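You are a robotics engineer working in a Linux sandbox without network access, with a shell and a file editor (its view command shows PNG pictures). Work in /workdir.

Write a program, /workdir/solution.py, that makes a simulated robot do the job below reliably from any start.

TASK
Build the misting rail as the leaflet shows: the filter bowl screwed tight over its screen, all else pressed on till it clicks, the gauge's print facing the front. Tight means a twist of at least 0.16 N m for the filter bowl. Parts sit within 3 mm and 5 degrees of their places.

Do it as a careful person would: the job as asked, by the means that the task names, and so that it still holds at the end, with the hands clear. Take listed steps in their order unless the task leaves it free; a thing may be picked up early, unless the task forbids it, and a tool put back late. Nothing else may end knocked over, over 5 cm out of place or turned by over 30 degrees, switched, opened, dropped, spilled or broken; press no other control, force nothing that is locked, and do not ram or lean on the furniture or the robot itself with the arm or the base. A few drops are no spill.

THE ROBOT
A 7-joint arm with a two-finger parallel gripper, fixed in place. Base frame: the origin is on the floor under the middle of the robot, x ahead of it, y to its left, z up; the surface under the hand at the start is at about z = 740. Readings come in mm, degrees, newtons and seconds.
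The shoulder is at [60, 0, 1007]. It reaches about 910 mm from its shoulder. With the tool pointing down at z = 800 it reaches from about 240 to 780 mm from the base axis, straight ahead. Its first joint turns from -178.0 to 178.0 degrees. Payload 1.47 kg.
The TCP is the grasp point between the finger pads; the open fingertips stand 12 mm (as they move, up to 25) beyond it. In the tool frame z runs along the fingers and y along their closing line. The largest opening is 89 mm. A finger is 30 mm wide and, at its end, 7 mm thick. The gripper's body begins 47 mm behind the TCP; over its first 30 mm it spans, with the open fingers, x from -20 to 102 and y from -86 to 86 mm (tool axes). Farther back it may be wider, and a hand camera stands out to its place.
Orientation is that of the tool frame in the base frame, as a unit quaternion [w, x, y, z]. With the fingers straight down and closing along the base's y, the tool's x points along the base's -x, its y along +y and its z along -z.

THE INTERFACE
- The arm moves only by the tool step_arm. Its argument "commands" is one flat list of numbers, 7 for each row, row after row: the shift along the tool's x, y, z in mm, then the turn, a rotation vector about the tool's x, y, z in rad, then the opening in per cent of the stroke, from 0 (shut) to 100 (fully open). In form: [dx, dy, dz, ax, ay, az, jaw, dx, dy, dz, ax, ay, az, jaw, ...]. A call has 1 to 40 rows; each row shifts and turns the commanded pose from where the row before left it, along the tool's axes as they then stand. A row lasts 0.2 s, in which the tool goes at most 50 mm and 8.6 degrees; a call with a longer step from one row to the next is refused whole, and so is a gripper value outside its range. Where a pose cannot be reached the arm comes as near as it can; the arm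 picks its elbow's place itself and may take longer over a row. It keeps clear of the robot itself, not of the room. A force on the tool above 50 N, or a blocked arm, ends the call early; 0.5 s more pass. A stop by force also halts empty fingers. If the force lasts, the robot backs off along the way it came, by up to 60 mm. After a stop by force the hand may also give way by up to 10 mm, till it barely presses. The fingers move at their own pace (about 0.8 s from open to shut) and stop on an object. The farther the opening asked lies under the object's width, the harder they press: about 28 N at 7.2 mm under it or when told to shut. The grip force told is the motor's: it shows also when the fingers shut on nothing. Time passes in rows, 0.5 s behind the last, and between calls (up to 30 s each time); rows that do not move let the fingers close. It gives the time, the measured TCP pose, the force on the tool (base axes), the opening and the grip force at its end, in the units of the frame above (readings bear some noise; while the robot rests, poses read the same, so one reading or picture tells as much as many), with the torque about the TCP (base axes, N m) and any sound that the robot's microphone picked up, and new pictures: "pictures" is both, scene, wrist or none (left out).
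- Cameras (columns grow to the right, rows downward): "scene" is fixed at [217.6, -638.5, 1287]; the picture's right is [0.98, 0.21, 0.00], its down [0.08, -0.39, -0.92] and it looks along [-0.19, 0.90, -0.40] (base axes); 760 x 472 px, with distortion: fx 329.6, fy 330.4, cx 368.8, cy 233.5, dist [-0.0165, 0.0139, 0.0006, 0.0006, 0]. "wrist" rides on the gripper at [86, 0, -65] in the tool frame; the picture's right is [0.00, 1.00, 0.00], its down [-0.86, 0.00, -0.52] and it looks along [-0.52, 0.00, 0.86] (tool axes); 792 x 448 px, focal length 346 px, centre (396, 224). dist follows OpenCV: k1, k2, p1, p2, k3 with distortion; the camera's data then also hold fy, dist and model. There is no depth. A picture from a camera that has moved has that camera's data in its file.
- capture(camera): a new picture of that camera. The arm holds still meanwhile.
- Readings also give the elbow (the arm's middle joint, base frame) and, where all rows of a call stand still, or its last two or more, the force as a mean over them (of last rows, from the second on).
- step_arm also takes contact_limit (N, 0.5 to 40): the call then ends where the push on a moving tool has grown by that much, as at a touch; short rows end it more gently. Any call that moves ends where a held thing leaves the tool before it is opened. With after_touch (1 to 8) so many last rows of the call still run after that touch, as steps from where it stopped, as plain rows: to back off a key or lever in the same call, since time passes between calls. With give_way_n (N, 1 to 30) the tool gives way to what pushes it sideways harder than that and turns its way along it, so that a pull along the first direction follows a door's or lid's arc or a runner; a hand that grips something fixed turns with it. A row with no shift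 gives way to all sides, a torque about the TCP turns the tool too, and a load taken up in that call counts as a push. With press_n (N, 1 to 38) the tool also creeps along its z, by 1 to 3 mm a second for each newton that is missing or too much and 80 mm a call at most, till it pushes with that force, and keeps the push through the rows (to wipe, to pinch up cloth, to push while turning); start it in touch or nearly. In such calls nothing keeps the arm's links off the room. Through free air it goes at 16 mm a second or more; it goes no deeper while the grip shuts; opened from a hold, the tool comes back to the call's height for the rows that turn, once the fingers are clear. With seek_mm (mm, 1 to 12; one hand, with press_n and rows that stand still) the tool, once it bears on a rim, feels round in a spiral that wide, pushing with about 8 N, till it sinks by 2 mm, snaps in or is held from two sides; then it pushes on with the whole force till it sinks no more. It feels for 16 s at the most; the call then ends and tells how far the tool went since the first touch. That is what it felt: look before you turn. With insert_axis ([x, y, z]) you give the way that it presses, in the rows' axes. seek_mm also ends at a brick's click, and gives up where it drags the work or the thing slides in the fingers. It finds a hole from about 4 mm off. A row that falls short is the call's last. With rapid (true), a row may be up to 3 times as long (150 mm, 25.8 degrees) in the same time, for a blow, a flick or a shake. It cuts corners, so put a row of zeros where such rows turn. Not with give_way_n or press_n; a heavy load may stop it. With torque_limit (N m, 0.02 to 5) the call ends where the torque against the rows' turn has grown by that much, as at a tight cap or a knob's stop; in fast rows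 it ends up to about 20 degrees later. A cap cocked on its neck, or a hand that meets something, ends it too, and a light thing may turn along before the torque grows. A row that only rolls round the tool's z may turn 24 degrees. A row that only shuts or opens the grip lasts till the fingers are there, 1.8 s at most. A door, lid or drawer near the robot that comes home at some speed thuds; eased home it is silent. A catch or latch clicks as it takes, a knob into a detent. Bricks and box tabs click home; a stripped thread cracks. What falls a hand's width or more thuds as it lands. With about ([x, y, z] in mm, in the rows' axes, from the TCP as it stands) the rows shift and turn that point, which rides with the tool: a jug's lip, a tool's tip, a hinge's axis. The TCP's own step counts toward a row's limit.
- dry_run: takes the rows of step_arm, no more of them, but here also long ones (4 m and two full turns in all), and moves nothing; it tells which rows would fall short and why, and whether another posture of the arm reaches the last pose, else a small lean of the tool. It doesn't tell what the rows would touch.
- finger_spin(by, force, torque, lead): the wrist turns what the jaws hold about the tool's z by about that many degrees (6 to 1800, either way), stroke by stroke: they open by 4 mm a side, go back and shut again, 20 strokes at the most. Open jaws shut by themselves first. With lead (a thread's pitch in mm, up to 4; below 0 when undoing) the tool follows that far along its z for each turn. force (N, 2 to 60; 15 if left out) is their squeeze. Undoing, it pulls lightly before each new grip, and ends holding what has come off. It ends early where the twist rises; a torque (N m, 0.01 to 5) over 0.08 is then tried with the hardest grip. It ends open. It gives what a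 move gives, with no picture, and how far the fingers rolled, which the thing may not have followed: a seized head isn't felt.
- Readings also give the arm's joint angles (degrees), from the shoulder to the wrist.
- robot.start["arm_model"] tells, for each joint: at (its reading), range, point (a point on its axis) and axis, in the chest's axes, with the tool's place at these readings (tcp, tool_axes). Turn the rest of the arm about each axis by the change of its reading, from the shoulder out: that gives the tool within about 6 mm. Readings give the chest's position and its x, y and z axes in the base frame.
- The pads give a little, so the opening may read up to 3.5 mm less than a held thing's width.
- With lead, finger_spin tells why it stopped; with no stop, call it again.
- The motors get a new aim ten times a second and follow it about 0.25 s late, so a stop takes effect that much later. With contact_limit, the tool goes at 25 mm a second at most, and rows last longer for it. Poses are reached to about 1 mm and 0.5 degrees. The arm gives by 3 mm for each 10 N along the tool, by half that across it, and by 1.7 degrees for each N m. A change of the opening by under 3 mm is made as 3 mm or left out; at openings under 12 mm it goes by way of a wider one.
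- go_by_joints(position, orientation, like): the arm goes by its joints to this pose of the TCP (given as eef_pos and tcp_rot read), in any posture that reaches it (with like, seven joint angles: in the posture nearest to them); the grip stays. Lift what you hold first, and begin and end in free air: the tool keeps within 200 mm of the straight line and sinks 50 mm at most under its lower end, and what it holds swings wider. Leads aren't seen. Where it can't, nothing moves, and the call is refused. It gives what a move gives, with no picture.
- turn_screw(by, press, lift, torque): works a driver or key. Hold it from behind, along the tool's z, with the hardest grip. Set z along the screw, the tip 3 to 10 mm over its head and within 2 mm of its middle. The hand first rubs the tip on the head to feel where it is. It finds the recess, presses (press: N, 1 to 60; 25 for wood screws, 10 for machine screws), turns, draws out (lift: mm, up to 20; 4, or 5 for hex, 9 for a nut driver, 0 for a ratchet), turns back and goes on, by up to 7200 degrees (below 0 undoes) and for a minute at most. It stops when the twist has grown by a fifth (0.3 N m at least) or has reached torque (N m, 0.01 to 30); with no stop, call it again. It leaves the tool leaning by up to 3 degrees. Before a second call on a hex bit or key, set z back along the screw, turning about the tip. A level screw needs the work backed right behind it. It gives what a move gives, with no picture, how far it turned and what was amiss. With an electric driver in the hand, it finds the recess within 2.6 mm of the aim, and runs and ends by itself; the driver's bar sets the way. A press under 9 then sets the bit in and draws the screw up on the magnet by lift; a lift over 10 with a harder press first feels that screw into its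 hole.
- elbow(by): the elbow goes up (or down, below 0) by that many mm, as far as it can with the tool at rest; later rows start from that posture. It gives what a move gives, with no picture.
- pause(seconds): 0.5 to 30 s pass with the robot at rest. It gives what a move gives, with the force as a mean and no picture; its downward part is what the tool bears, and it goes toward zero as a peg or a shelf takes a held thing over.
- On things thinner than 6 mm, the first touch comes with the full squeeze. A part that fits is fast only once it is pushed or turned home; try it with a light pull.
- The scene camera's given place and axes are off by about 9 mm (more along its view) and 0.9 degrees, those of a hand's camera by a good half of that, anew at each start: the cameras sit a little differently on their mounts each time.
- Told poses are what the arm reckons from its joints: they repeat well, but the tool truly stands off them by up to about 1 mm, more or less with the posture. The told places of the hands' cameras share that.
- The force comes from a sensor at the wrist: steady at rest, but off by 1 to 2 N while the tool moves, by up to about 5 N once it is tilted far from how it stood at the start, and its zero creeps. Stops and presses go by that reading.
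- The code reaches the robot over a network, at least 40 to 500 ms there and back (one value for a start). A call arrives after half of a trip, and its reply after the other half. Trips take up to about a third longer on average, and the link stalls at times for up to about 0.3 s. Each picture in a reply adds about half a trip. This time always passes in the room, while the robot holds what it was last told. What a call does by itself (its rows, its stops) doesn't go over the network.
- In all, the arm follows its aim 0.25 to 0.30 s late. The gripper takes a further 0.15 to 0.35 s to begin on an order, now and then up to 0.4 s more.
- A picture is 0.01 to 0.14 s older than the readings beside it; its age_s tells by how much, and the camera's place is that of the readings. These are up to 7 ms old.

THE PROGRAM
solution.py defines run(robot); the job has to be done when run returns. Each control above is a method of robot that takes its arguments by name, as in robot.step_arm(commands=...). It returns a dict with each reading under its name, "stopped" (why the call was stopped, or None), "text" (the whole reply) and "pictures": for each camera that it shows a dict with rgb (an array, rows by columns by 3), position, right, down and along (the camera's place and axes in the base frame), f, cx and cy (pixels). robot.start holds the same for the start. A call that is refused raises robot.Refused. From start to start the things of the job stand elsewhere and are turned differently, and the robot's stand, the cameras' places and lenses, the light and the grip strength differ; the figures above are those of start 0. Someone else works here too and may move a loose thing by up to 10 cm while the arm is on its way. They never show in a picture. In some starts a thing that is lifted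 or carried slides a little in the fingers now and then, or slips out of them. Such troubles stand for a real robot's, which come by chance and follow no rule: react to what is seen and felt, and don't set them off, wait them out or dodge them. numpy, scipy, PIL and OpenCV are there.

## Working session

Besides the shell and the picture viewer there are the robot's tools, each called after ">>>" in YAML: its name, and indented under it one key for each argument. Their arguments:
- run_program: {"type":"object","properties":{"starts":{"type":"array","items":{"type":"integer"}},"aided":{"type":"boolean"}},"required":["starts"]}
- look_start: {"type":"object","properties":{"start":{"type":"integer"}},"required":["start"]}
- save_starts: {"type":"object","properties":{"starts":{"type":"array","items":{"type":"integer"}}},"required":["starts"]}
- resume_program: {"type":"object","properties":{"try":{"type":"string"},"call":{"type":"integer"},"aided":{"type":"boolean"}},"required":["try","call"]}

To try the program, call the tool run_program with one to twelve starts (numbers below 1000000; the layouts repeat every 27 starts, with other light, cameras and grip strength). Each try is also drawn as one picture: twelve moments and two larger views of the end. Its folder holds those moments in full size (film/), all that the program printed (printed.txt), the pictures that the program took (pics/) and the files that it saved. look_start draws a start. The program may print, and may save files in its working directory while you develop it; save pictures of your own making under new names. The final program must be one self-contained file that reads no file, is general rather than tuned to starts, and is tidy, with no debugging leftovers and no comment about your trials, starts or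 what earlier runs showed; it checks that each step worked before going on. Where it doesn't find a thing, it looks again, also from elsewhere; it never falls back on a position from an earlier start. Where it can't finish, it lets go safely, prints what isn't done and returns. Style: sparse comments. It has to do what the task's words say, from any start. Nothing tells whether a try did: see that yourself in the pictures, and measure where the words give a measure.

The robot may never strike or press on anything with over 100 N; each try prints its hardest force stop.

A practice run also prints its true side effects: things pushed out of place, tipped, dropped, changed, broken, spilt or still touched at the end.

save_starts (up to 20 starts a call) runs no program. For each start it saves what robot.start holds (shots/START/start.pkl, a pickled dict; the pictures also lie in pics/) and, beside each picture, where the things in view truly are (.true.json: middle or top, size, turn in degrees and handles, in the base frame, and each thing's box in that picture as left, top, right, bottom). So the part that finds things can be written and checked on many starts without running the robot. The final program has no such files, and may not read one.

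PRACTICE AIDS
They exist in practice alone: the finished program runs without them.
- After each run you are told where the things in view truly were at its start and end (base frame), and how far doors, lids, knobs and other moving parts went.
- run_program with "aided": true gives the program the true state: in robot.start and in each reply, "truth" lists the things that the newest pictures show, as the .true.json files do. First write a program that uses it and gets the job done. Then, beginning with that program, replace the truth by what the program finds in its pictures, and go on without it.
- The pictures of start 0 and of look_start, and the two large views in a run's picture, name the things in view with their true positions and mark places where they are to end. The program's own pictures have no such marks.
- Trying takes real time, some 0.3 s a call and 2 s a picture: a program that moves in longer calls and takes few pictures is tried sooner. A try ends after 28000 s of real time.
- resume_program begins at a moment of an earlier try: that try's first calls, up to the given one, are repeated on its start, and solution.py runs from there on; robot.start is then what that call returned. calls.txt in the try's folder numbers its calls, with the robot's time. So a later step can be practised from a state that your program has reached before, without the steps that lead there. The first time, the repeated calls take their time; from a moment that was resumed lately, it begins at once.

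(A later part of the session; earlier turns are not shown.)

```bash
cd /workdir && cat dev/tab.txt | head -150
```

```text
== 0 eef [172.2, 472.9, 1087.1] J [76.2, 1.6, 0.5, 95.4, 0.0, 83.0, -103.3] scene [ 217.6 -638.5 1287. ] (472, 760, 3) (448, 792, 3) 346.0 [0.1, 0.1, 1007.0]
   blue nozzle          [619.  71. 750.] r=563 loc [ 204. -173.] yaw 152.0 tilt 90 [20.0, 20.0, 27.0]
   blue nozzle          [557. -14. 750.] r=497 loc [ 206. -278.] yaw -85.0 tilt 90 [20.0, 20.0, 27.0]
   blue seedling pot    [154. 522. 787.] r=530 loc [-439.  -93.] yaw 54.0 tilt 0 [50.0, 50.0, 94.0]
   filter bowl          [469. 578. 759.] r=708 loc [-221.  142.] yaw 60.0 tilt 90 [38.0, 38.0, 54.0]
   filter screen        [288. 344. 757.] r=412 loc [-224. -154.] yaw -18.0 tilt 0 [19.0, 19.0, 34.0]
   long riser           [489. 235. 808.] r=489 loc [   2. -120.] yaw -74.0 tilt 0 [17.0, 17.0, 107.0]
   long riser           [501. 193. 808.] r=481 loc [  37. -147.] yaw -74.0 tilt 0 [17.0, 17.0, 107.0]
   mist manifold        [560. 332. 768.] r=600 loc [0. 0.] yaw -37.0 tilt 0 [356.0, 80.0, 57.0]
   orange nozzle        [659.  23. 750.] r=599 loc [ 265. -187.] yaw 17.0 tilt 90 [20.0, 20.0, 27.0]
   orange nozzle        [837. 147. 750.] r=790 loc [333.  19.] yaw 123.0 tilt 90 [20.0, 20.0, 27.0]
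   pink seedling pot    [214. 603. 787.] r=622 loc [-439.    8.] yaw 36.0 tilt 0 [50.0, 50.0, 94.0]
   pressure gauge       [387. 263. 755.] r=419 loc [ -97. -159.] yaw 53.0 tilt 0 [40.0, 40.0, 30.0]
   short riser          [525. 108. 788.] r=477 loc [ 107. -200.] yaw -74.0 tilt 0 [17.0, 17.0, 67.0]
   short riser          [513. 151. 788.] r=477 loc [  71. -173.] yaw -74.0 tilt 0 [17.0, 17.0, 67.0]
   sight cap            [ 55. 564. 765.] r=564 loc [-543. -119.] yaw -45.0 tilt 0 [30.0, 30.0, 50.0]
   valve wheel          [285. 566. 753.] r=609 loc [-360.   21.] yaw -153.0 tilt 0 [33.0, 33.0, 26.0]
== 1 eef [363.3, -8.7, 1090.6] J [75.4, -58.7, -41.5, 123.7, -35.7, 104.0, -139.2] scene [  45.6 -638.5 1288.7] (472, 760, 3) (448, 792, 3) 346.0 [-0.1, -0.1, 1007.1]
   blue nozzle          [409. -14. 750.] r=349 loc [385. -87.] yaw -22.0 tilt 90 [20.0, 20.0, 27.0]
   blue nozzle          [394. 210. 750.] r=394 loc [ 178. -174.] yaw 177.0 tilt 90 [20.0, 20.0, 27.0]
   filter bowl          [689. 584. 767.] r=858 loc [-271.  -17.] yaw -68.0 tilt 0 [38.0, 38.0, 54.0]
   filter screen        [493. 547. 757.] r=697 loc [-172. -190.] yaw -119.0 tilt 0 [19.0, 19.0, 34.0]
   long riser           [478. 307. 808.] r=518 loc [  59. -127.] yaw -94.0 tilt 0 [17.0, 17.0, 107.0]
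   long riser           [475. 263. 808.] r=491 loc [ 102. -115.] yaw -94.0 tilt 0 [17.0, 17.0, 107.0]
   mist manifold        [617. 322. 768.] r=643 loc [0. 0.] yaw -109.0 tilt 0 [356.0, 80.0, 57.0]
   orange nozzle        [471.  67. 750.] r=416 loc [289. -55.] yaw -71.0 tilt 90 [20.0, 20.0, 27.0]
   orange nozzle        [632. 102. 750.] r=581 loc [203.  86.] yaw 35.0 tilt 90 [20.0, 20.0, 27.0]
   peg strip            [473. 241. 753.] r=478 loc [ 123. -110.] yaw -94.0 tilt 0 [180.0, 50.0, 26.0]
   pressure gauge       [420. 382. 755.] r=524 loc [   7. -206.] yaw -50.0 tilt 0 [40.0, 40.0, 30.0]
   short riser          [469. 175. 788.] r=444 loc [187. -92.] yaw -94.0 tilt 0 [17.0, 17.0, 67.0]
   short riser          [472. 219. 788.] r=466 loc [ 145. -104.] yaw -94.0 tilt 0 [17.0, 17.0, 67.0]
   valve wheel          [461. 608. 753.] r=728 loc [-220. -241.] yaw 117.0 tilt 0 [33.0, 33.0, 26.0]
== 2 eef [255.1, 358.0, 1029.4] J [62.0, -13.7, -0.6, 121.1, 0.0, 72.6, -118.6] scene [ 222.5  644.6 1280.7] (472, 760, 3) (448, 792, 3) 346.0 [-0.1, 0.1, 1007.1]
   blue nozzle          [525. 478. 750.] r=666 loc [-218.   58.] yaw -87.0 tilt 90 [20.0, 20.0, 27.0]
   blue nozzle          [521. 295. 750.] r=547 loc [-185.  238.] yaw -18.0 tilt 90 [20.0, 20.0, 27.0]
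   filter bowl          [ 68. 569. 759.] r=569 loc [ 219. -104.] yaw 10.0 tilt 90 [38.0, 38.0, 54.0]
   filter screen        [-11. 559. 757.] r=563 loc [ 299. -106.] yaw -84.0 tilt 0 [19.0, 19.0, 34.0]
   long riser           [321. 385. 808.] r=465 loc [ -2. 118.] yaw -25.0 tilt 0 [17.0, 17.0, 107.0]
   long riser           [361. 366. 808.] r=473 loc [-38. 143.] yaw -25.0 tilt 0 [17.0, 17.0, 107.0]
   mist manifold        [301. 501. 768.] r=555 loc [0. 0.] yaw -171.0 tilt 0 [356.0, 80.0, 57.0]
   misting rail leaflet [378. 720. 873.] r=787 loc [-110. -204.] yaw 2.0 tilt 0 [420.0, 193.0, 265.0]
   orange nozzle        [580. 399. 750.] r=655 loc [-260.  144.] yaw -64.0 tilt 90 [20.0, 20.0, 27.0]
   orange nozzle        [587. 343. 750.] r=628 loc [-258.  201.] yaw -2.0 tilt 90 [20.0, 20.0, 27.0]
   peg strip            [381. 357. 753.] r=480 loc [-56. 155.] yaw -25.0 tilt 0 [180.0, 50.0, 26.0]
   pressure gauge       [132. 314. 755.] r=322 loc [196. 158.] yaw 46.0 tilt 0 [40.0, 40.0, 30.0]
   short riser          [441. 329. 788.] r=503 loc [-111.  192.] yaw -25.0 tilt 0 [17.0, 17.0, 67.0]
   short riser          [401. 347. 788.] r=486 loc [-75. 168.] yaw -25.0 tilt 0 [17.0, 17.0, 67.0]
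   valve wheel          [-10. 621. 753.] r=624 loc [ 288. -167.] yaw -34.0 tilt 0 [33.0, 33.0, 26.0]
== 3 eef [436.7, 202.0, 1069.8] J [65.2, -12.2, -33.0, 110.8, -6.8, 79.5, -146.0] scene [ 400.9  643.8 1440.9] (472, 760, 3) (448, 792, 3) 346.0 [0.1, 0.1, 1007.1]
   blue nozzle          [429. 493. 750.] r=615 loc [-232.  130.] yaw 97.0 tilt 90 [20.0, 20.0, 27.0]
   blue nozzle          [272. 532. 750.] r=572 loc [-75.  88.] yaw 64.0 tilt 90 [20.0, 20.0, 27.0]
   filter bowl          [ 27. 459. 767.] r=460 loc [171. 157.] yaw 33.0 tilt 0 [38.0, 38.0, 54.0]
   filter screen        [-84. 602. 757.] r=618 loc [279.  12.] yaw -46.0 tilt 0 [19.0, 19.0, 34.0]
   long riser           [136. 453. 808.] r=459 loc [ 62. 165.] yaw -10.0 tilt 0 [17.0, 17.0, 107.0]
   long riser           [179. 446. 808.] r=461 loc [ 19. 173.] yaw -10.0 tilt 0 [17.0, 17.0, 107.0]
   mist manifold        [195. 619. 768.] r=633 loc [0. 0.] yaw -179.0 tilt 0 [356.0, 80.0, 57.0]
   orange nozzle        [349. 480. 750.] r=560 loc [-152.  142.] yaw 90.0 tilt 90 [20.0, 20.0, 27.0]
   orange nozzle        [370. 407. 750.] r=511 loc [-171.  215.] yaw -78.0 tilt 90 [20.0, 20.0, 27.0]
   pressure gauge       [ -1. 526. 755.] r=529 loc [198.  90.] yaw 97.0 tilt 0 [40.0, 40.0, 30.0]
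   short riser          [266. 432. 788.] r=478 loc [-68. 188.] yaw -10.0 tilt 0 [17.0, 17.0, 67.0]
   short riser          [223. 439. 788.] r=468 loc [-25. 180.] yaw -10.0 tilt 0 [17.0, 17.0, 67.0]
   valve wheel          [ 84. 534. 753.] r=534 loc [112.  83.] yaw -83.0 tilt 0 [33.0, 33.0, 26.0]
== 4 eef [386.5, -21.5, 1051.4] J [71.5, -56.1, -47.1, 127.6, -37.6, 95.9, -144.3] scene [ 224.2  495.8 1440.8] (472, 760, 3) (448, 792, 3) 346.0 [-0.0, 0.1, 1007.1]
   blue nozzle          [617. 276. 750.] r=621 loc [-111.  -99.] yaw -27.0 tilt 90 [20.0, 20.0, 27.0]
   blue nozzle          [539.  85. 750.] r=486 loc [-194.   90.] yaw -153.0 tilt 90 [20.0, 20.0, 27.0]
   filter bowl          [433. 543. 767.] r=658 loc [ 209. -152.] yaw -83.0 tilt 0 [38.0, 38.0, 54.0]
   filter screen        [227. 351. 757.] r=388 loc [214. 130.] yaw -110.0 tilt 0 [19.0, 19.0, 34.0]
   long riser           [362. 196. 808.] r=360 loc [  9. 140.] yaw -29.0 tilt 0 [17.0, 17.0, 107.0]
   long riser           [400. 174. 808.] r=381 loc [-33. 128.] yaw -29.0 tilt 0 [17.0, 17.0, 107.0]
   mist manifold        [469. 287. 768.] r=499 loc [0. 0.] yaw 134.0 tilt 0 [356.0, 80.0, 57.0]
   orange nozzle        [594.  52. 750.] r=536 loc [-256.   73.] yaw -14.0 tilt 90 [20.0, 20.0, 27.0]
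   orange nozzle        [332. 139. 750.] r=305 loc [-11. 201.] yaw -16.0 tilt 90 [20.0, 20.0, 27.0]
   peg strip            [419. 164. 753.] r=394 loc [-54. 121.] yaw -29.0 tilt 0 [180.0, 50.0, 26.0]
   pressure gauge       [223. 271. 755.] r=316 loc [159. 188.] yaw -104.0 tilt 0 [40.0, 40.0, 30.0]
   short riser          [477. 131. 788.] r=437 loc [-118.  103.] yaw -29.0 tilt 0 [17.0, 17.0, 67.0]
   short riser          [438. 153. 788.] r=407 loc [-75. 115.] yaw -29.0 tilt 0 [17.0, 17.0, 67.0]
   valve wheel          [250. 547. 753.] r=579 loc [339. -23.] yaw 166.0 tilt 0 [33.0, 33.0, 26.0]
== 5 eef [501.4, 18.0, 996.7] J [91.5, -36.7, -72.8, 116.7, -35.7, 78.3, -149.0] scene [ 397.8  643.6 1441.3] (472, 760, 3) (448, 792, 3) 346.0 [0.1, 0.0, 1007.1]
   blue nozzle          [616. 264. 750.] r=615 loc [ 40. 108.] yaw -83.0 tilt 90 [20.0, 20.0, 27.0]
   blue nozzle          [438.  12. 750.] r=378 loc [-212.  286.] yaw -14.0 tilt 90 [20.0, 20.0, 27.0]
   filter bowl          [662. 472. 759.] r=764 loc [248.  62.] yaw 44.0 tilt 90 [38.0, 38.0, 54.0]
   filter screen        [688. 568. 757.] r=846 loc [344.  36.] yaw -126.0 tilt 0 [19.0, 19.0, 34.0]
   long riser           [525. 269. 808.] r=537 loc [ 45. 199.] yaw -104.0 tilt 0 [17.0, 17.0, 107.0]
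   long riser           [514. 226. 808.] r=507 loc [  2. 210.] yaw -104.0 tilt 0 [17.0, 17.0, 107.0]
   mist manifold        [724. 224. 768.] r=700 loc [0. 0.] yaw 90.0 tilt 0 [356.0, 80.0, 57.0]
   orange nozzle        [553.  19. 750.] r=493 loc [-205.  171.] yaw 113.0 tilt 90 [20.0, 20.0, 27.0]
   orange nozzle        [620. 195. 750.] r=592 loc [-29. 104.] yaw 22.0 tilt 90 [20.0, 20.0, 27.0]
   peg strip            [509. 205. 753.] r=493 loc [-19. 215.] yaw -104.0 tilt 0 [180.0, 50.0, 26.0]
   pressure gauge       [586. 357. 755.] r=635 loc [133. 138.] yaw 36.0 tilt 0 [40.0, 40.0, 30.0]
   short riser          [492. 141. 788.] r=454 loc [-83. 232.] yaw -104.0 tilt 0 [17.0, 17.0, 67.0]
   short riser          [503. 183. 788.] r=479 loc [-41. 221.] yaw -104.0 tilt 0 [17.0, 17.0, 67.0]
   valve wheel          [519. 428. 753.] r=627 loc [204. 205.] yaw -18.0 tilt 0 [33.0, 33.0, 26.0]
== 6 eef [471.8, 116.6, 1042.7] J [95.2, -30.1, -64.2, 113.7, -27.1, 81.5, -141.2] scene [  61.4 -646.4 1446.5] (472, 760, 3) (448, 792, 3) 346.0 [-0.2, 0.2, 1007.2]
   blue nozzle          [573. -16. 750.] r=513 loc [254. -73.] yaw 76.0 tilt 90 [20.0, 20.0, 27.0]
   blue nozzle          [478.  58. 750.] r=422 loc [ 185. -172.] yaw 155.0 tilt 90 [20.0, 20.0, 27.0]
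   filter bowl          [658. 497. 759.] r=777 loc [-263.  -15.] yaw 10.0 tilt 90 [38.0, 38.0, 54.0]
   filter screen        [568. 485. 757.] r=702 loc [-246. -104.] yaw -139.0 tilt 0 [19.0, 19.0, 34.0]
   long riser           [458. 281. 808.] r=487 loc [ -36. -203.] yaw -90.0 tilt 0 [17.0, 17.0, 107.0]
   long riser           [458. 237. 808.] r=463 loc [   8. -201.] yaw -90.0 tilt 0 [17.0, 17.0, 107.0]
   mist manifold        [659. 234. 768.] r=643 loc [0. 0.] yaw -93.0 tilt 0 [356.0, 80.0, 57.0]
   misting rail leaflet [845. 216. 873.] r=814 loc [  8. 187.] yaw -84.0 tilt 0 [420.0, 193.0, 265.0]
   orange nozzle        [525.  73. 750.] r=470 loc [ 168. -125.] yaw 60.0 tilt 90 [20.0, 20.0, 27.0]
   orange nozzle        [437. -43. 750.] r=379 loc [ 288. -207.] yaw -174.0 tilt 90 [20.0, 20.0, 27.0]
   peg strip            [458. 215. 753.] r=452 loc [  29. -200.] yaw -90.0 tilt 0 [180.0, 50.0, 26.0]
   pressure gauge       [492. 424. 755.] r=605 loc [-181. -177.] yaw -136.0 tilt 0 [40.0, 40.0, 30.0]
   short riser          [458. 149. 788.] r=424 loc [  95. -196.] yaw -90.0 tilt 0 [17.0, 17.0, 67.0]
   short riser          [458. 193. 788.] r=442 loc [  51. -199.] yaw -90.0 tilt 0 [17.0, 17.0, 67.0]
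   valve wheel          [550. 160. 753.] r=515 loc [  80. -105.] yaw -105.0 tilt 0 [33.0, 33.0, 26.0]
== 7 eef [430.4, -168.4, 1086.1] J [-43.8, -14.5, 16.8, 111.8, 3.9, 82.2, 151.4] scene [  50.8 -490.  1284.3] (472, 760, 3) (448, 792, 3) 346.0 [-0.0, -0.0, 1007.1]
   blue nozzle          [566. 151. 750.] r=528 loc [ -1. 141.] yaw 101.0 tilt 90 [20.0, 20.0, 27.0]
   blue nozzle          [549. -68. 750.] r=493 loc [-221.  147.] yaw -137.0 tilt 90 [20.0, 20.0, 27.0]
   filter bowl          [724. 391. 759.] r=770 loc [247.  -4.] yaw 137.0 tilt 90 [38.0, 38.0, 54.0]
   filter screen        [539. 467. 757.] r=668 loc [313. 185.] yaw 24.0 tilt 0 [19.0, 19.0, 34.0]
   long riser           [478. 286. 808.] r=506 loc [129. 236.] yaw -97.0 tilt 0 [17.0, 17.0, 107.0]
   long riser           [473. 242. 808.] r=478 loc [ 85. 239.] yaw -97.0 tilt 0 [17.0, 17.0, 107.0]
   mist manifold        [707. 145. 768.] r=663 loc [0. 0.] yaw 87.0 tilt 0 [356.0, 80.0, 57.0]
   orange nozzle        [492. -22. 750.] r=432 loc [-178.  206.] yaw -45.0 tilt 90 [20.0, 20.0, 27.0]
   orange nozzle        [535.  91. 750.] r=483 loc [-63. 169.] yaw 24.0 tilt 90 [20.0, 20.0, 27.0]
   pressure gauge       [482. 376. 755.] r=565 loc [219. 237.] yaw 90.0 tilt 0 [40.0, 40.0, 30.0]
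   short riser          [463. 155. 788.] r=431 loc [ -3. 244.] yaw -97.0 tilt 0 [17.0, 17.0, 67.0]
   short riser          [468. 199. 788.] r=453 loc [ 41. 241.] yaw -97.0 tilt 0 [17.0, 17.0, 67.0]
   valve wheel          [607. 248. 753.] r=600 loc [ 98. 105.] yaw -103.0 tilt 0 [33.0, 33.0, 26.0]
== 8 eef [93.4, 460.7, 1025.7] J [84.8, -3.2, 1.1, 110.8, 0.0, 72.4, -94.2] scene [ 397.7  646.7 1440. ] (472, 760, 3) (448, 792, 3) 346.0 [0.1, 0.0, 1007.0]
   blue nozzle          [482. 433. 750.] r=604 loc [-216.   92.] yaw -97.0 tilt 90 [20.0, 20.0, 27.0]
   blue nozzle          [544. 478. 750.] r=680 loc [-276.   44.] yaw -108.0 tilt 90 [20.0, 20.0, 27.0]
   blue seedling pot    [-210.  428.  787.] r=506 loc [475. 133.] yaw 99.0 tilt 0 [50.0, 50.0, 94.0]
   filter bowl          [ -9. 656. 759.] r=659 loc [ 286. -105.] yaw 101.0 tilt 90 [38.0, 38.0, 54.0]
   filter screen        [-46. 526. 757.] r=536 loc [316.  27.] yaw -94.0 tilt 0 [19.0, 19.0, 34.0]
   long riser           [179. 371. 808.] r=389 loc [ 83. 170.] yaw -4.0 tilt 0 [17.0, 17.0, 107.0]
   long riser           [223. 368. 808.] r=402 loc [ 39. 170.] yaw -4.0 tilt 0 [17.0, 17.0, 107.0]
   mist manifold        [271. 536. 768.] r=576 loc [0. 0.] yaw 177.0 tilt 0 [356.0, 80.0, 57.0]
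   orange nozzle        [524. 617. 750.] r=772 loc [-248.  -94.] yaw -156.0 tilt 90 [20.0, 20.0, 27.0]
   orange nozzle        [469. 374. 750.] r=554 loc [-206.  151.] yaw 78.0 tilt 90 [20.0, 20.0, 27.0]
   peg strip            [245. 366. 753.] r=410 loc [ 17. 171.] yaw -4.0 tilt 0 [180.0, 50.0, 26.0]
   pink seedling pot    [-225.  528.  787.] r=600 loc [495.  34.] yaw 81.0 tilt 0 [50.0, 50.0, 94.0]
   pressure gauge       [-12. 388. 755.] r=394 loc [275. 163.] yaw 14.0 tilt 0 [40.0, 40.0, 30.0]
   short riser          [311. 362. 788.] r=440 loc [-49. 172.] yaw -4.0 tilt 0 [17.0, 17.0, 67.0]
   short riser          [267. 365. 788.] r=419 loc [ -5. 171.] yaw -4.0 tilt 0 [17.0, 17.0, 67.0]
   valve wheel          [ 87. 637. 753.] r=637 loc [189. -91.] yaw 78.0 tilt 0 [33.0, 33.0, 26.0]
== 9 eef [455.9, -177.3, 1002.9] J [-54.5, -9.1, 28.6, 119.6, 4.7, 68.5, 152.0] scene [ 225.6  640.9 1285.2] (472, 760, 3) (448, 792, 3) 346.0 [-0.0, 0.0, 1007.1]
   blue nozzle          [495. -42. 750.] r=437 loc [-50. 274.] yaw -141.0 tilt 90 [20.0, 20.0, 27.0]
   blue nozzle          [509. -96. 750.] r=459 loc [-105.  285.] yaw -120.0 tilt 90 [20.0, 20.0, 27.0]
   filter bowl          [775. 439. 759.] r=839 loc [ 259. -189.] yaw -172.0 tilt 90 [38.0, 38.0, 54.0]
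   filter screen        [559. 482. 757.] r=693 loc [393. -14.] yaw -60.0 tilt 0 [19.0, 19.0, 34.0]
   long riser           [530. 282. 808.] r=548 loc [226. 100.] yaw -84.0 tilt 0 [17.0, 17.0, 107.0]
   long riser           [535. 238. 808.] r=531 loc [184. 115.] yaw -84.0 tilt 0 [17.0, 17.0, 107.0]
   mist manifold        [719. 123. 768.] r=670 loc [0. 0.] yaw 116.0 tilt 0 [356.0, 80.0, 57.0]
   orange nozzle        [571. -48. 750.] r=513 loc [-89. 208.] yaw -15.0 tilt 90 [20.0, 20.0, 27.0]
   orange nozzle        [ 629. -132.  750.] r=584 loc [-190.  193.] yaw -161.0 tilt 90 [20.0, 20.0, 27.0]
   pale slat            [ 723. -395.  747.] r=771 loc [-467.  223.] yaw 1.0 tilt 0 [160.0, 18.0, 14.0]
```

>>> run_program:
  starts: [9,10,11,12,13,14,15,16,17]
  aided: true

```text
start 9: the program ran to its end; ended at 19 s after 10 calls; force stops 0; side effects: none; picture: runs/015_start9/film.png
truly, at the start (base frame, mm): mist manifold middle [719.0, 123.0, 768.0], turned 116.0 degrees; filter screen middle [559.0, 482.0, 757.0], turned -60.0 degrees; filter bowl middle [775.0, 439.0, 759.0], turned -172.0 degrees; valve wheel middle [700.0, 507.0, 753.0], turned -13.0 degrees; pressure gauge middle [645.0, 378.0, 755.0], turned 58.0 degrees; long riser middle [530.0, 282.0, 808.0], turned -84.0 degrees; blue nozzle middle [495.0, -42.0, 750.0], turned -141.0 degrees; short riser middle [544.0, 151.0, 788.0], turned -84.0 degrees; orange nozzle middle [571.0, -48.0, 750.0], turned -15.0 degrees; short riser middle [540.0, 195.0, 788.0], turned -84.0 degrees; orange nozzle middle [629.0, -132.0, 750.0], turned -161.0 degrees; long riser middle [535.0, 238.0, 808.0], turned -84.0 degrees; blue nozzle middle [509.0, -96.0, 750.0], turned -120.0 degrees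; pale slat middle [723.0, -395.0, 747.0], turned 1.0 degrees
truly, at the end (base frame, mm): mist manifold middle [719.0, 123.0, 768.0], turned 116.0 degrees; filter screen middle [559.0, 482.0, 757.0], turned -60.0 degrees; filter bowl middle [775.0, 439.0, 759.0], turned -172.0 degrees; valve wheel middle [700.0, 507.0, 753.0], turned -13.0 degrees; pressure gauge middle [645.0, 378.0, 755.0], turned 58.0 degrees; long riser middle [530.0, 282.0, 808.0], turned -84.0 degrees; blue nozzle middle [495.0, -42.0, 750.0], turned -141.0 degrees; short riser middle [544.0, 151.0, 788.0], turned -84.0 degrees; orange nozzle middle [571.0, -48.0, 750.0], turned -15.0 degrees; short riser middle [540.0, 195.0, 788.0], turned -84.0 degrees; orange nozzle middle [629.0, -132.0, 750.0], turned -161.0 degrees; long riser middle [535.0, 238.0, 808.0], turned -84.0 degrees; blue nozzle middle [509.0, -96.0, 750.0], turned -120.0 degrees; peg strip middle [537.0, 217.0, 753.0], turned -84.0 degrees

start 10: the program ran to its end; ended at 20 s after 10 calls; force stops 0; side effects: none; picture: runs/015_start10/film.png
truly, at the start (base frame, mm): mist manifold middle [757.0, 119.0, 768.0], turned -79.0 degrees; filter screen middle [577.0, 408.0, 757.0], turned 154.0 degrees; filter bowl middle [732.0, 355.0, 759.0], turned 28.0 degrees; valve wheel middle [639.0, 342.0, 753.0], turned 73.0 degrees; pressure gauge middle [588.0, 270.0, 755.0], turned 31.0 degrees; long riser middle [611.0, 117.0, 808.0], turned -87.0 degrees; blue nozzle middle [860.0, -111.0, 750.0], turned 179.0 degrees; short riser middle [617.0, -15.0, 788.0], turned -87.0 degrees; orange nozzle middle [629.0, -116.0, 750.0], turned -148.0 degrees; short riser middle [615.0, 29.0, 788.0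], turned -87.0 degrees; orange nozzle middle [540.0, -25.0, 750.0], turned -44.0 degrees; long riser middle [613.0, 73.0, 808.0], turned -87.0 degrees; blue nozzle middle [711.0, -100.0, 750.0], turned 35.0 degrees; peg strip middle [614.0, 51.0, 753.0], turned -87.0 degrees
truly, at the end (base frame, mm): mist manifold middle [757.0, 119.0, 768.0], turned -79.0 degrees; filter screen middle [577.0, 408.0, 757.0], turned 154.0 degrees; filter bowl middle [732.0, 355.0, 759.0], turned 28.0 degrees; valve wheel middle [639.0, 342.0, 753.0], turned 73.0 degrees; pressure gauge middle [588.0, 270.0, 755.0], turned 31.0 degrees; long riser middle [611.0, 117.0, 808.0], turned -87.0 degrees; blue nozzle middle [860.0, -111.0, 750.0], turned 179.0 degrees; short riser middle [617.0, -15.0, 788.0], turned -87.0 degrees; orange nozzle middle [629.0, -116.0, 750.0], turned -148.0 degrees; short riser middle [615.0, 29.0, 788.0], turned -87.0 degrees; orange nozzle middle [540.0, -25.0, 750.0], turned -44.0 degrees; long riser middle [613.0, 73.0, 808.0], turned -87.0 degrees; blue nozzle middle [711.0, -100.0, 750.0], turned 35.0 degrees; blue seedling pot middle [578.0, 610.0, 787.0], turned 9.0 degrees

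start 11: the program ran to its end; ended at 22 s after 10 calls; force stops 0; side effects: none; picture: runs/015_start11/film.png
truly, at the start (base frame, mm): mist manifold middle [704.0, 225.0, 768.0], turned -90.0 degrees; filter screen middle [555.0, 351.0, 757.0], turned -143.0 degrees; filter bowl middle [746.0, 513.0, 759.0], turned 144.0 degrees; valve wheel middle [476.0, 528.0, 753.0], turned 25.0 degrees; pressure gauge middle [509.0, 416.0, 755.0], turned -135.0 degrees; long riser middle [517.0, 253.0, 808.0], turned -80.0 degrees; blue nozzle middle [440.0, -33.0, 750.0], turned -139.0 degrees; short riser middle [541.0, 123.0, 788.0], turned -80.0 degrees; orange nozzle middle [640.0, -39.0, 750.0], turned -104.0 degrees; short riser middle [533.0, 167.0, 788.0], turned -80.0 degrees; orange nozzle middle [455.0, 158.0, 750.0], turned 106.0 degrees; long riser middle [525.0, 210.0, 808.0], turned -80.0 degrees; blue nozzle middle [598.0, 198.0, 750.0], turned -95.0 degrees; peg strip middle [529.0, 188.0, 753.0], turned -80.0 degrees
truly, at the end (base frame, mm): mist manifold middle [704.0, 225.0, 768.0], turned -90.0 degrees; filter screen middle [555.0, 351.0, 757.0], turned -143.0 degrees; filter bowl middle [746.0, 513.0, 759.0], turned 144.0 degrees; valve wheel middle [476.0, 528.0, 753.0], turned 25.0 degrees; pressure gauge middle [509.0, 416.0, 755.0], turned -135.0 degrees; long riser middle [517.0, 253.0, 808.0], turned -80.0 degrees; blue nozzle middle [440.0, -33.0, 750.0], turned -139.0 degrees; short riser middle [541.0, 123.0, 788.0], turned -80.0 degrees; orange nozzle middle [640.0, -39.0, 750.0], turned -104.0 degrees; short riser middle [533.0, 167.0, 788.0], turned -80.0 degrees; orange nozzle middle [455.0, 158.0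, 750.0], turned 106.0 degrees; long riser middle [525.0, 210.0, 808.0], turned -80.0 degrees; blue nozzle middle [598.0, 198.0, 750.0], turned -95.0 degrees

start 12: the program ran to its end; ended at 22 s after 10 calls; force stops 0; side effects: none; picture: runs/015_start12/film.png
truly, at the start (base frame, mm): mist manifold middle [671.0, 325.0, 768.0], turned -83.0 degrees; filter screen middle [414.0, 510.0, 757.0], turned 158.0 degrees; filter bowl middle [594.0, 602.0, 759.0], turned 20.0 degrees; valve wheel middle [553.0, 444.0, 753.0], turned -168.0 degrees; pressure gauge middle [490.0, 515.0, 755.0], turned -161.0 degrees; long riser middle [428.0, 368.0, 808.0], turned -102.0 degrees; blue nozzle middle [490.0, 232.0, 750.0], turned 91.0 degrees; short riser middle [401.0, 239.0, 788.0], turned -102.0 degrees; orange nozzle middle [542.0, 249.0, 750.0], turned 32.0 degrees; short riser middle [410.0, 282.0, 788.0], turned -102.0 degrees; orange nozzle middle [582.0, -9.0, 750.0], turned 94.0 degrees; long riser middle [419.0, 325.0, 808.0], turned -102.0 degrees; blue nozzle middle [501.0, 4.0, 750.0], turned -105.0 degrees
truly, at the end (base frame, mm): mist manifold middle [671.0, 325.0, 768.0], turned -83.0 degrees; filter screen middle [414.0, 510.0, 757.0], turned 158.0 degrees; filter bowl middle [594.0, 602.0, 759.0], turned 20.0 degrees; valve wheel middle [553.0, 444.0, 753.0], turned -168.0 degrees; pressure gauge middle [490.0, 515.0, 755.0], turned -161.0 degrees; long riser middle [428.0, 368.0, 808.0], turned -102.0 degrees; blue nozzle middle [490.0, 232.0, 750.0], turned 91.0 degrees; short riser middle [401.0, 239.0, 788.0], turned -102.0 degrees; orange nozzle middle [542.0, 249.0, 750.0], turned 32.0 degrees; short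 riser middle [410.0, 282.0, 788.0], turned -102.0 degrees; orange nozzle middle [582.0, -9.0, 750.0], turned 94.0 degrees; long riser middle [419.0, 325.0, 808.0], turned -102.0 degrees; blue nozzle middle [501.0, 4.0, 750.0], turned -105.0 degrees; peg strip middle [414.0, 303.0, 753.0], turned -102.0 degrees

start 13: the program ran to its end; ended at 19 s after 10 calls; force stops 0; side effects: none; picture: runs/015_start13/film.png
truly, at the start (base frame, mm): mist manifold middle [728.0, 108.0, 768.0], turned -86.0 degrees; filter screen middle [625.0, 455.0, 757.0], turned -82.0 degrees; filter bowl middle [682.0, 614.0, 767.0], turned -89.0 degrees; valve wheel middle [672.0, 474.0, 753.0], turned 165.0 degrees; pressure gauge middle [522.0, 548.0, 755.0], turned 20.0 degrees; long riser middle [616.0, 339.0, 808.0], turned -127.0 degrees; blue nozzle middle [570.0, 83.0, 750.0], turned -112.0 degrees; short riser middle [537.0, 234.0, 788.0], turned -127.0 degrees; orange nozzle middle [530.0, 155.0, 750.0], turned 109.0 degrees; short riser middle [564.0, 269.0, 788.0], turned -127.0 degrees; orange nozzle middle [521.0, 66.0, 750.0], turned 92.0 degrees; long riser middle [590.0, 304.0, 808.0], turned -127.0 degrees; blue nozzle middle [606.0, 24.0, 750.0], turned 3.0 degrees; peg strip middle [577.0, 287.0, 753.0], turned -127.0 degrees
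truly, at the end (base frame, mm): mist manifold middle [728.0, 108.0, 768.0], turned -86.0 degrees; filter screen middle [625.0, 455.0, 757.0], turned -82.0 degrees; filter bowl middle [682.0, 614.0, 767.0], turned -89.0 degrees; valve wheel middle [672.0, 474.0, 753.0], turned 165.0 degrees; pressure gauge middle [522.0, 548.0, 755.0], turned 20.0 degrees; long riser middle [616.0, 339.0, 808.0], turned -127.0 degrees; blue nozzle middle [570.0, 83.0, 750.0], turned -112.0 degrees; short riser middle [537.0, 234.0, 788.0], turned -127.0 degrees; orange nozzle middle [530.0, 155.0, 750.0], turned 109.0 degrees; short riser middle [564.0, 269.0, 788.0], turned -127.0 degrees; orange nozzle middle [521.0, 66.0, 750.0], turned 92.0 degrees; long riser middle [590.0, 304.0, 808.0], turned -127.0 degrees; peg strip middle [577.0, 287.0, 753.0], turned -127.0 degrees

start 14: the program ran to its end; ended at 18 s after 10 calls; force stops 0; side effects: none; picture: runs/015_start14/film.png
truly, at the start (base frame, mm): mist manifold middle [704.0, 158.0, 768.0], turned -94.0 degrees; filter screen middle [623.0, 333.0, 757.0], turned -24.0 degrees; filter bowl middle [644.0, 419.0, 759.0], turned 78.0 degrees; valve wheel middle [582.0, 151.0, 753.0], turned 158.0 degrees; pressure gauge middle [521.0, 266.0, 755.0], turned -22.0 degrees; long riser middle [513.0, 176.0, 808.0], turned -89.0 degrees; blue nozzle middle [591.0, 17.0, 750.0], turned 103.0 degrees; short riser middle [515.0, 44.0, 788.0], turned -89.0 degrees; orange nozzle middle [508.0, -156.0, 750.0], turned 128.0 degrees; short riser middle [515.0, 88.0, 788.0], turned -89.0 degrees; orange nozzle middle [497.0, -105.0, 750.0], turned -85.0 degrees; long riser middle [514.0, 132.0, 808.0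], turned -89.0 degrees; blue nozzle middle [440.0, 33.0, 750.0], turned -168.0 degrees; pale slat middle [673.0, -445.0, 747.0], turned 1.0 degrees; pale slat middle [673.0, -495.0, 747.0], turned -1.0 degrees; pale slat middle [673.0, -545.0, 747.0], turned -1.0 degrees
truly, at the end (base frame, mm): mist manifold middle [704.0, 158.0, 768.0], turned -94.0 degrees; filter screen middle [623.0, 333.0, 757.0], turned -24.0 degrees; filter bowl middle [644.0, 419.0, 759.0], turned 78.0 degrees; valve wheel middle [582.0, 151.0, 753.0], turned 158.0 degrees; pressure gauge middle [521.0, 266.0, 755.0], turned -22.0 degrees; long riser middle [513.0, 176.0, 808.0], turned -89.0 degrees; short riser middle [515.0, 44.0, 788.0], turned -89.0 degrees; orange nozzle middle [508.0, -156.0, 750.0], turned 128.0 degrees; short riser middle [515.0, 88.0, 788.0], turned -89.0 degrees; orange nozzle middle [497.0, -105.0, 750.0], turned -85.0 degrees; long riser middle [514.0, 132.0, 808.0], turned -89.0 degrees; blue nozzle middle [440.0, 33.0, 750.0], turned -168.0 degrees; blue seedling pot middle [528.0, 610.0, 787.0], turned 9.0 degrees

start 15: the program ran to its end; ended at 20 s after 10 calls; force stops 0; side effects: none; picture: runs/015_start15/film.png
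truly, at the start (base frame, mm): mist manifold middle [666.0, 78.0, 768.0], turned 97.0 degrees; filter screen middle [662.0, 475.0, 757.0], turned 73.0 degrees; filter bowl middle [601.0, 431.0, 767.0], turned -84.0 degrees; valve wheel middle [698.0, 354.0, 753.0], turned -119.0 degrees; pressure gauge middle [613.0, 355.0, 755.0], turned 42.0 degrees; long riser middle [465.0, 215.0, 808.0], turned -92.0 degrees; blue nozzle middle [523.0, 269.0, 750.0], turned 27.0 degrees; short riser middle [460.0, 83.0, 788.0], turned -92.0 degrees; orange nozzle middle [485.0, -53.0, 750.0], turned 172.0 degrees; short riser middle [462.0, 127.0, 788.0], turned -92.0 degrees; orange nozzle middle [417.0, -8.0, 750.0], turned -77.0 degrees; long riser middle [463.0, 171.0, 808.0], turned -92.0 degrees; blue nozzle middle [576.0, 196.0, 750.0], turned 99.0 degrees; pale slat middle [623.0, -395.0, 747.0], turned 1.0 degrees; pale slat middle [623.0, -445.0, 747.0], turned -1.0 degrees; pale slat middle [623.0, -495.0, 747.0], turned -1.0 degrees
truly, at the end (base frame, mm): mist manifold middle [666.0, 78.0, 768.0], turned 97.0 degrees; filter screen middle [662.0, 475.0, 757.0], turned 73.0 degrees; filter bowl middle [601.0, 431.0, 767.0], turned -84.0 degrees; valve wheel middle [698.0, 354.0, 753.0], turned -119.0 degrees; pressure gauge middle [613.0, 355.0, 755.0], turned 42.0 degrees; long riser middle [465.0, 215.0, 808.0], turned -92.0 degrees; blue nozzle middle [523.0, 269.0, 750.0], turned 27.0 degrees; short riser middle [460.0, 83.0, 788.0], turned -92.0 degrees; orange nozzle middle [485.0, -53.0, 750.0], turned 172.0 degrees; short riser middle [462.0, 127.0, 788.0], turned -92.0 degrees; orange nozzle middle [417.0, -8.0, 750.0], turned -77.0 degrees; long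 riser middle [463.0, 171.0, 808.0], turned -92.0 degrees; blue nozzle middle [576.0, 196.0, 750.0], turned 99.0 degrees

start 16: the program ran to its end; ended at 20 s after 10 calls; force stops 0; side effects: none; picture: runs/015_start16/film.png
truly, at the start (base frame, mm): mist manifold middle [608.0, 194.0, 768.0], turned -102.0 degrees; filter screen middle [405.0, 380.0, 757.0], turned -87.0 degrees; filter bowl middle [601.0, 456.0, 767.0], turned -117.0 degrees; valve wheel middle [446.0, 208.0, 753.0], turned 57.0 degrees; pressure gauge middle [466.0, 352.0, 755.0], turned 126.0 degrees; long riser middle [411.0, 119.0, 808.0], turned -96.0 degrees; blue nozzle middle [595.0, -78.0, 750.0], turned 67.0 degrees; short riser middle [397.0, -12.0, 788.0], turned -96.0 degrees; orange nozzle middle [470.0, -11.0, 750.0], turned 114.0 degrees; short riser middle [402.0, 31.0, 788.0], turned -96.0 degrees; orange nozzle middle [471.0, -127.0, 750.0], turned -31.0 degrees; long riser middle [407.0, 75.0, 808.0], turned -96.0 degrees; blue nozzle middle [453.0, -75.0, 750.0], turned 162.0 degrees; blue seedling pot middle [428.0, 610.0, 787.0], turned 9.0 degrees; pink seedling pot middle [528.0, 625.0, 787.0], turned -9.0 degrees
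truly, at the end (base frame, mm): mist manifold middle [608.0, 194.0, 768.0], turned -102.0 degrees; filter screen middle [405.0, 380.0, 757.0], turned -87.0 degrees; filter bowl middle [601.0, 456.0, 767.0], turned -117.0 degrees; valve wheel middle [446.0, 208.0, 753.0], turned 57.0 degrees; pressure gauge middle [466.0, 352.0, 755.0], turned 126.0 degrees; long riser middle [411.0, 119.0, 808.0], turned -96.0 degrees; blue nozzle middle [595.0, -78.0, 750.0], turned 67.0 degrees; short riser middle [397.0, -12.0, 788.0], turned -96.0 degrees; orange nozzle middle [470.0, -11.0, 750.0], turned 114.0 degrees; short riser middle [402.0, 31.0, 788.0], turned -96.0 degrees; orange nozzle middle [471.0, -127.0, 750.0], turned -31.0 degrees; long riser middle [407.0, 75.0, 808.0], turned -96.0 degrees; blue nozzle middle [453.0, -75.0, 750.0], turned 162.0 degrees; blue seedling pot middle [428.0, 610.0, 787.0], turned 9.0 degrees; pink seedling pot middle [528.0, 625.0, 787.0], turned -9.0 degrees

start 17: the program ran to its end; ended at 19 s after 10 calls; force stops 0; side effects: none; picture: runs/015_start17/film.png
truly, at the start (base frame, mm): mist manifold middle [640.0, 229.0, 768.0], turned 130.0 degrees; filter screen middle [264.0, 453.0, 757.0], turned -114.0 degrees; filter bowl middle [383.0, 491.0, 759.0], turned 80.0 degrees; valve wheel middle [271.0, 569.0, 753.0], turned 135.0 degrees; pressure gauge middle [298.0, 291.0, 755.0], turned -22.0 degrees; long riser middle [441.0, 163.0, 808.0], turned -37.0 degrees; blue nozzle middle [542.0, -31.0, 750.0], turned 88.0 degrees; short riser middle [547.0, 84.0, 788.0], turned -37.0 degrees; orange nozzle middle [563.0, 153.0, 750.0], turned -17.0 degrees; short riser middle [511.0, 110.0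, 788.0], turned -37.0 degrees; orange nozzle middle [410.0, 377.0, 750.0], turned 94.0 degrees; long riser middle [476.0, 137.0, 808.0], turned -37.0 degrees; blue nozzle middle [623.0, 30.0, 750.0], turned 161.0 degrees; peg strip middle [494.0, 123.0, 753.0], turned -37.0 degrees; misting rail leaflet middle [684.0, 445.0, 873.0], turned -43.0 degrees
truly, at the end (base frame, mm): mist manifold middle [640.0, 229.0, 768.0], turned 130.0 degrees; filter screen middle [264.0, 453.0, 757.0], turned -114.0 degrees; filter bowl middle [383.0, 491.0, 759.0], turned 80.0 degrees; valve wheel middle [271.0, 569.0, 753.0], turned 135.0 degrees; pressure gauge middle [298.0, 291.0, 755.0], turned -22.0 degrees; blue nozzle middle [542.0, -31.0, 750.0], turned 88.0 degrees; orange nozzle middle [563.0, 153.0, 750.0], turned -17.0 degrees; orange nozzle middle [410.0, 377.0, 750.0], turned 94.0 degrees; misting rail leaflet middle [684.0, 445.0, 873.0], turned -43.0 degrees
```

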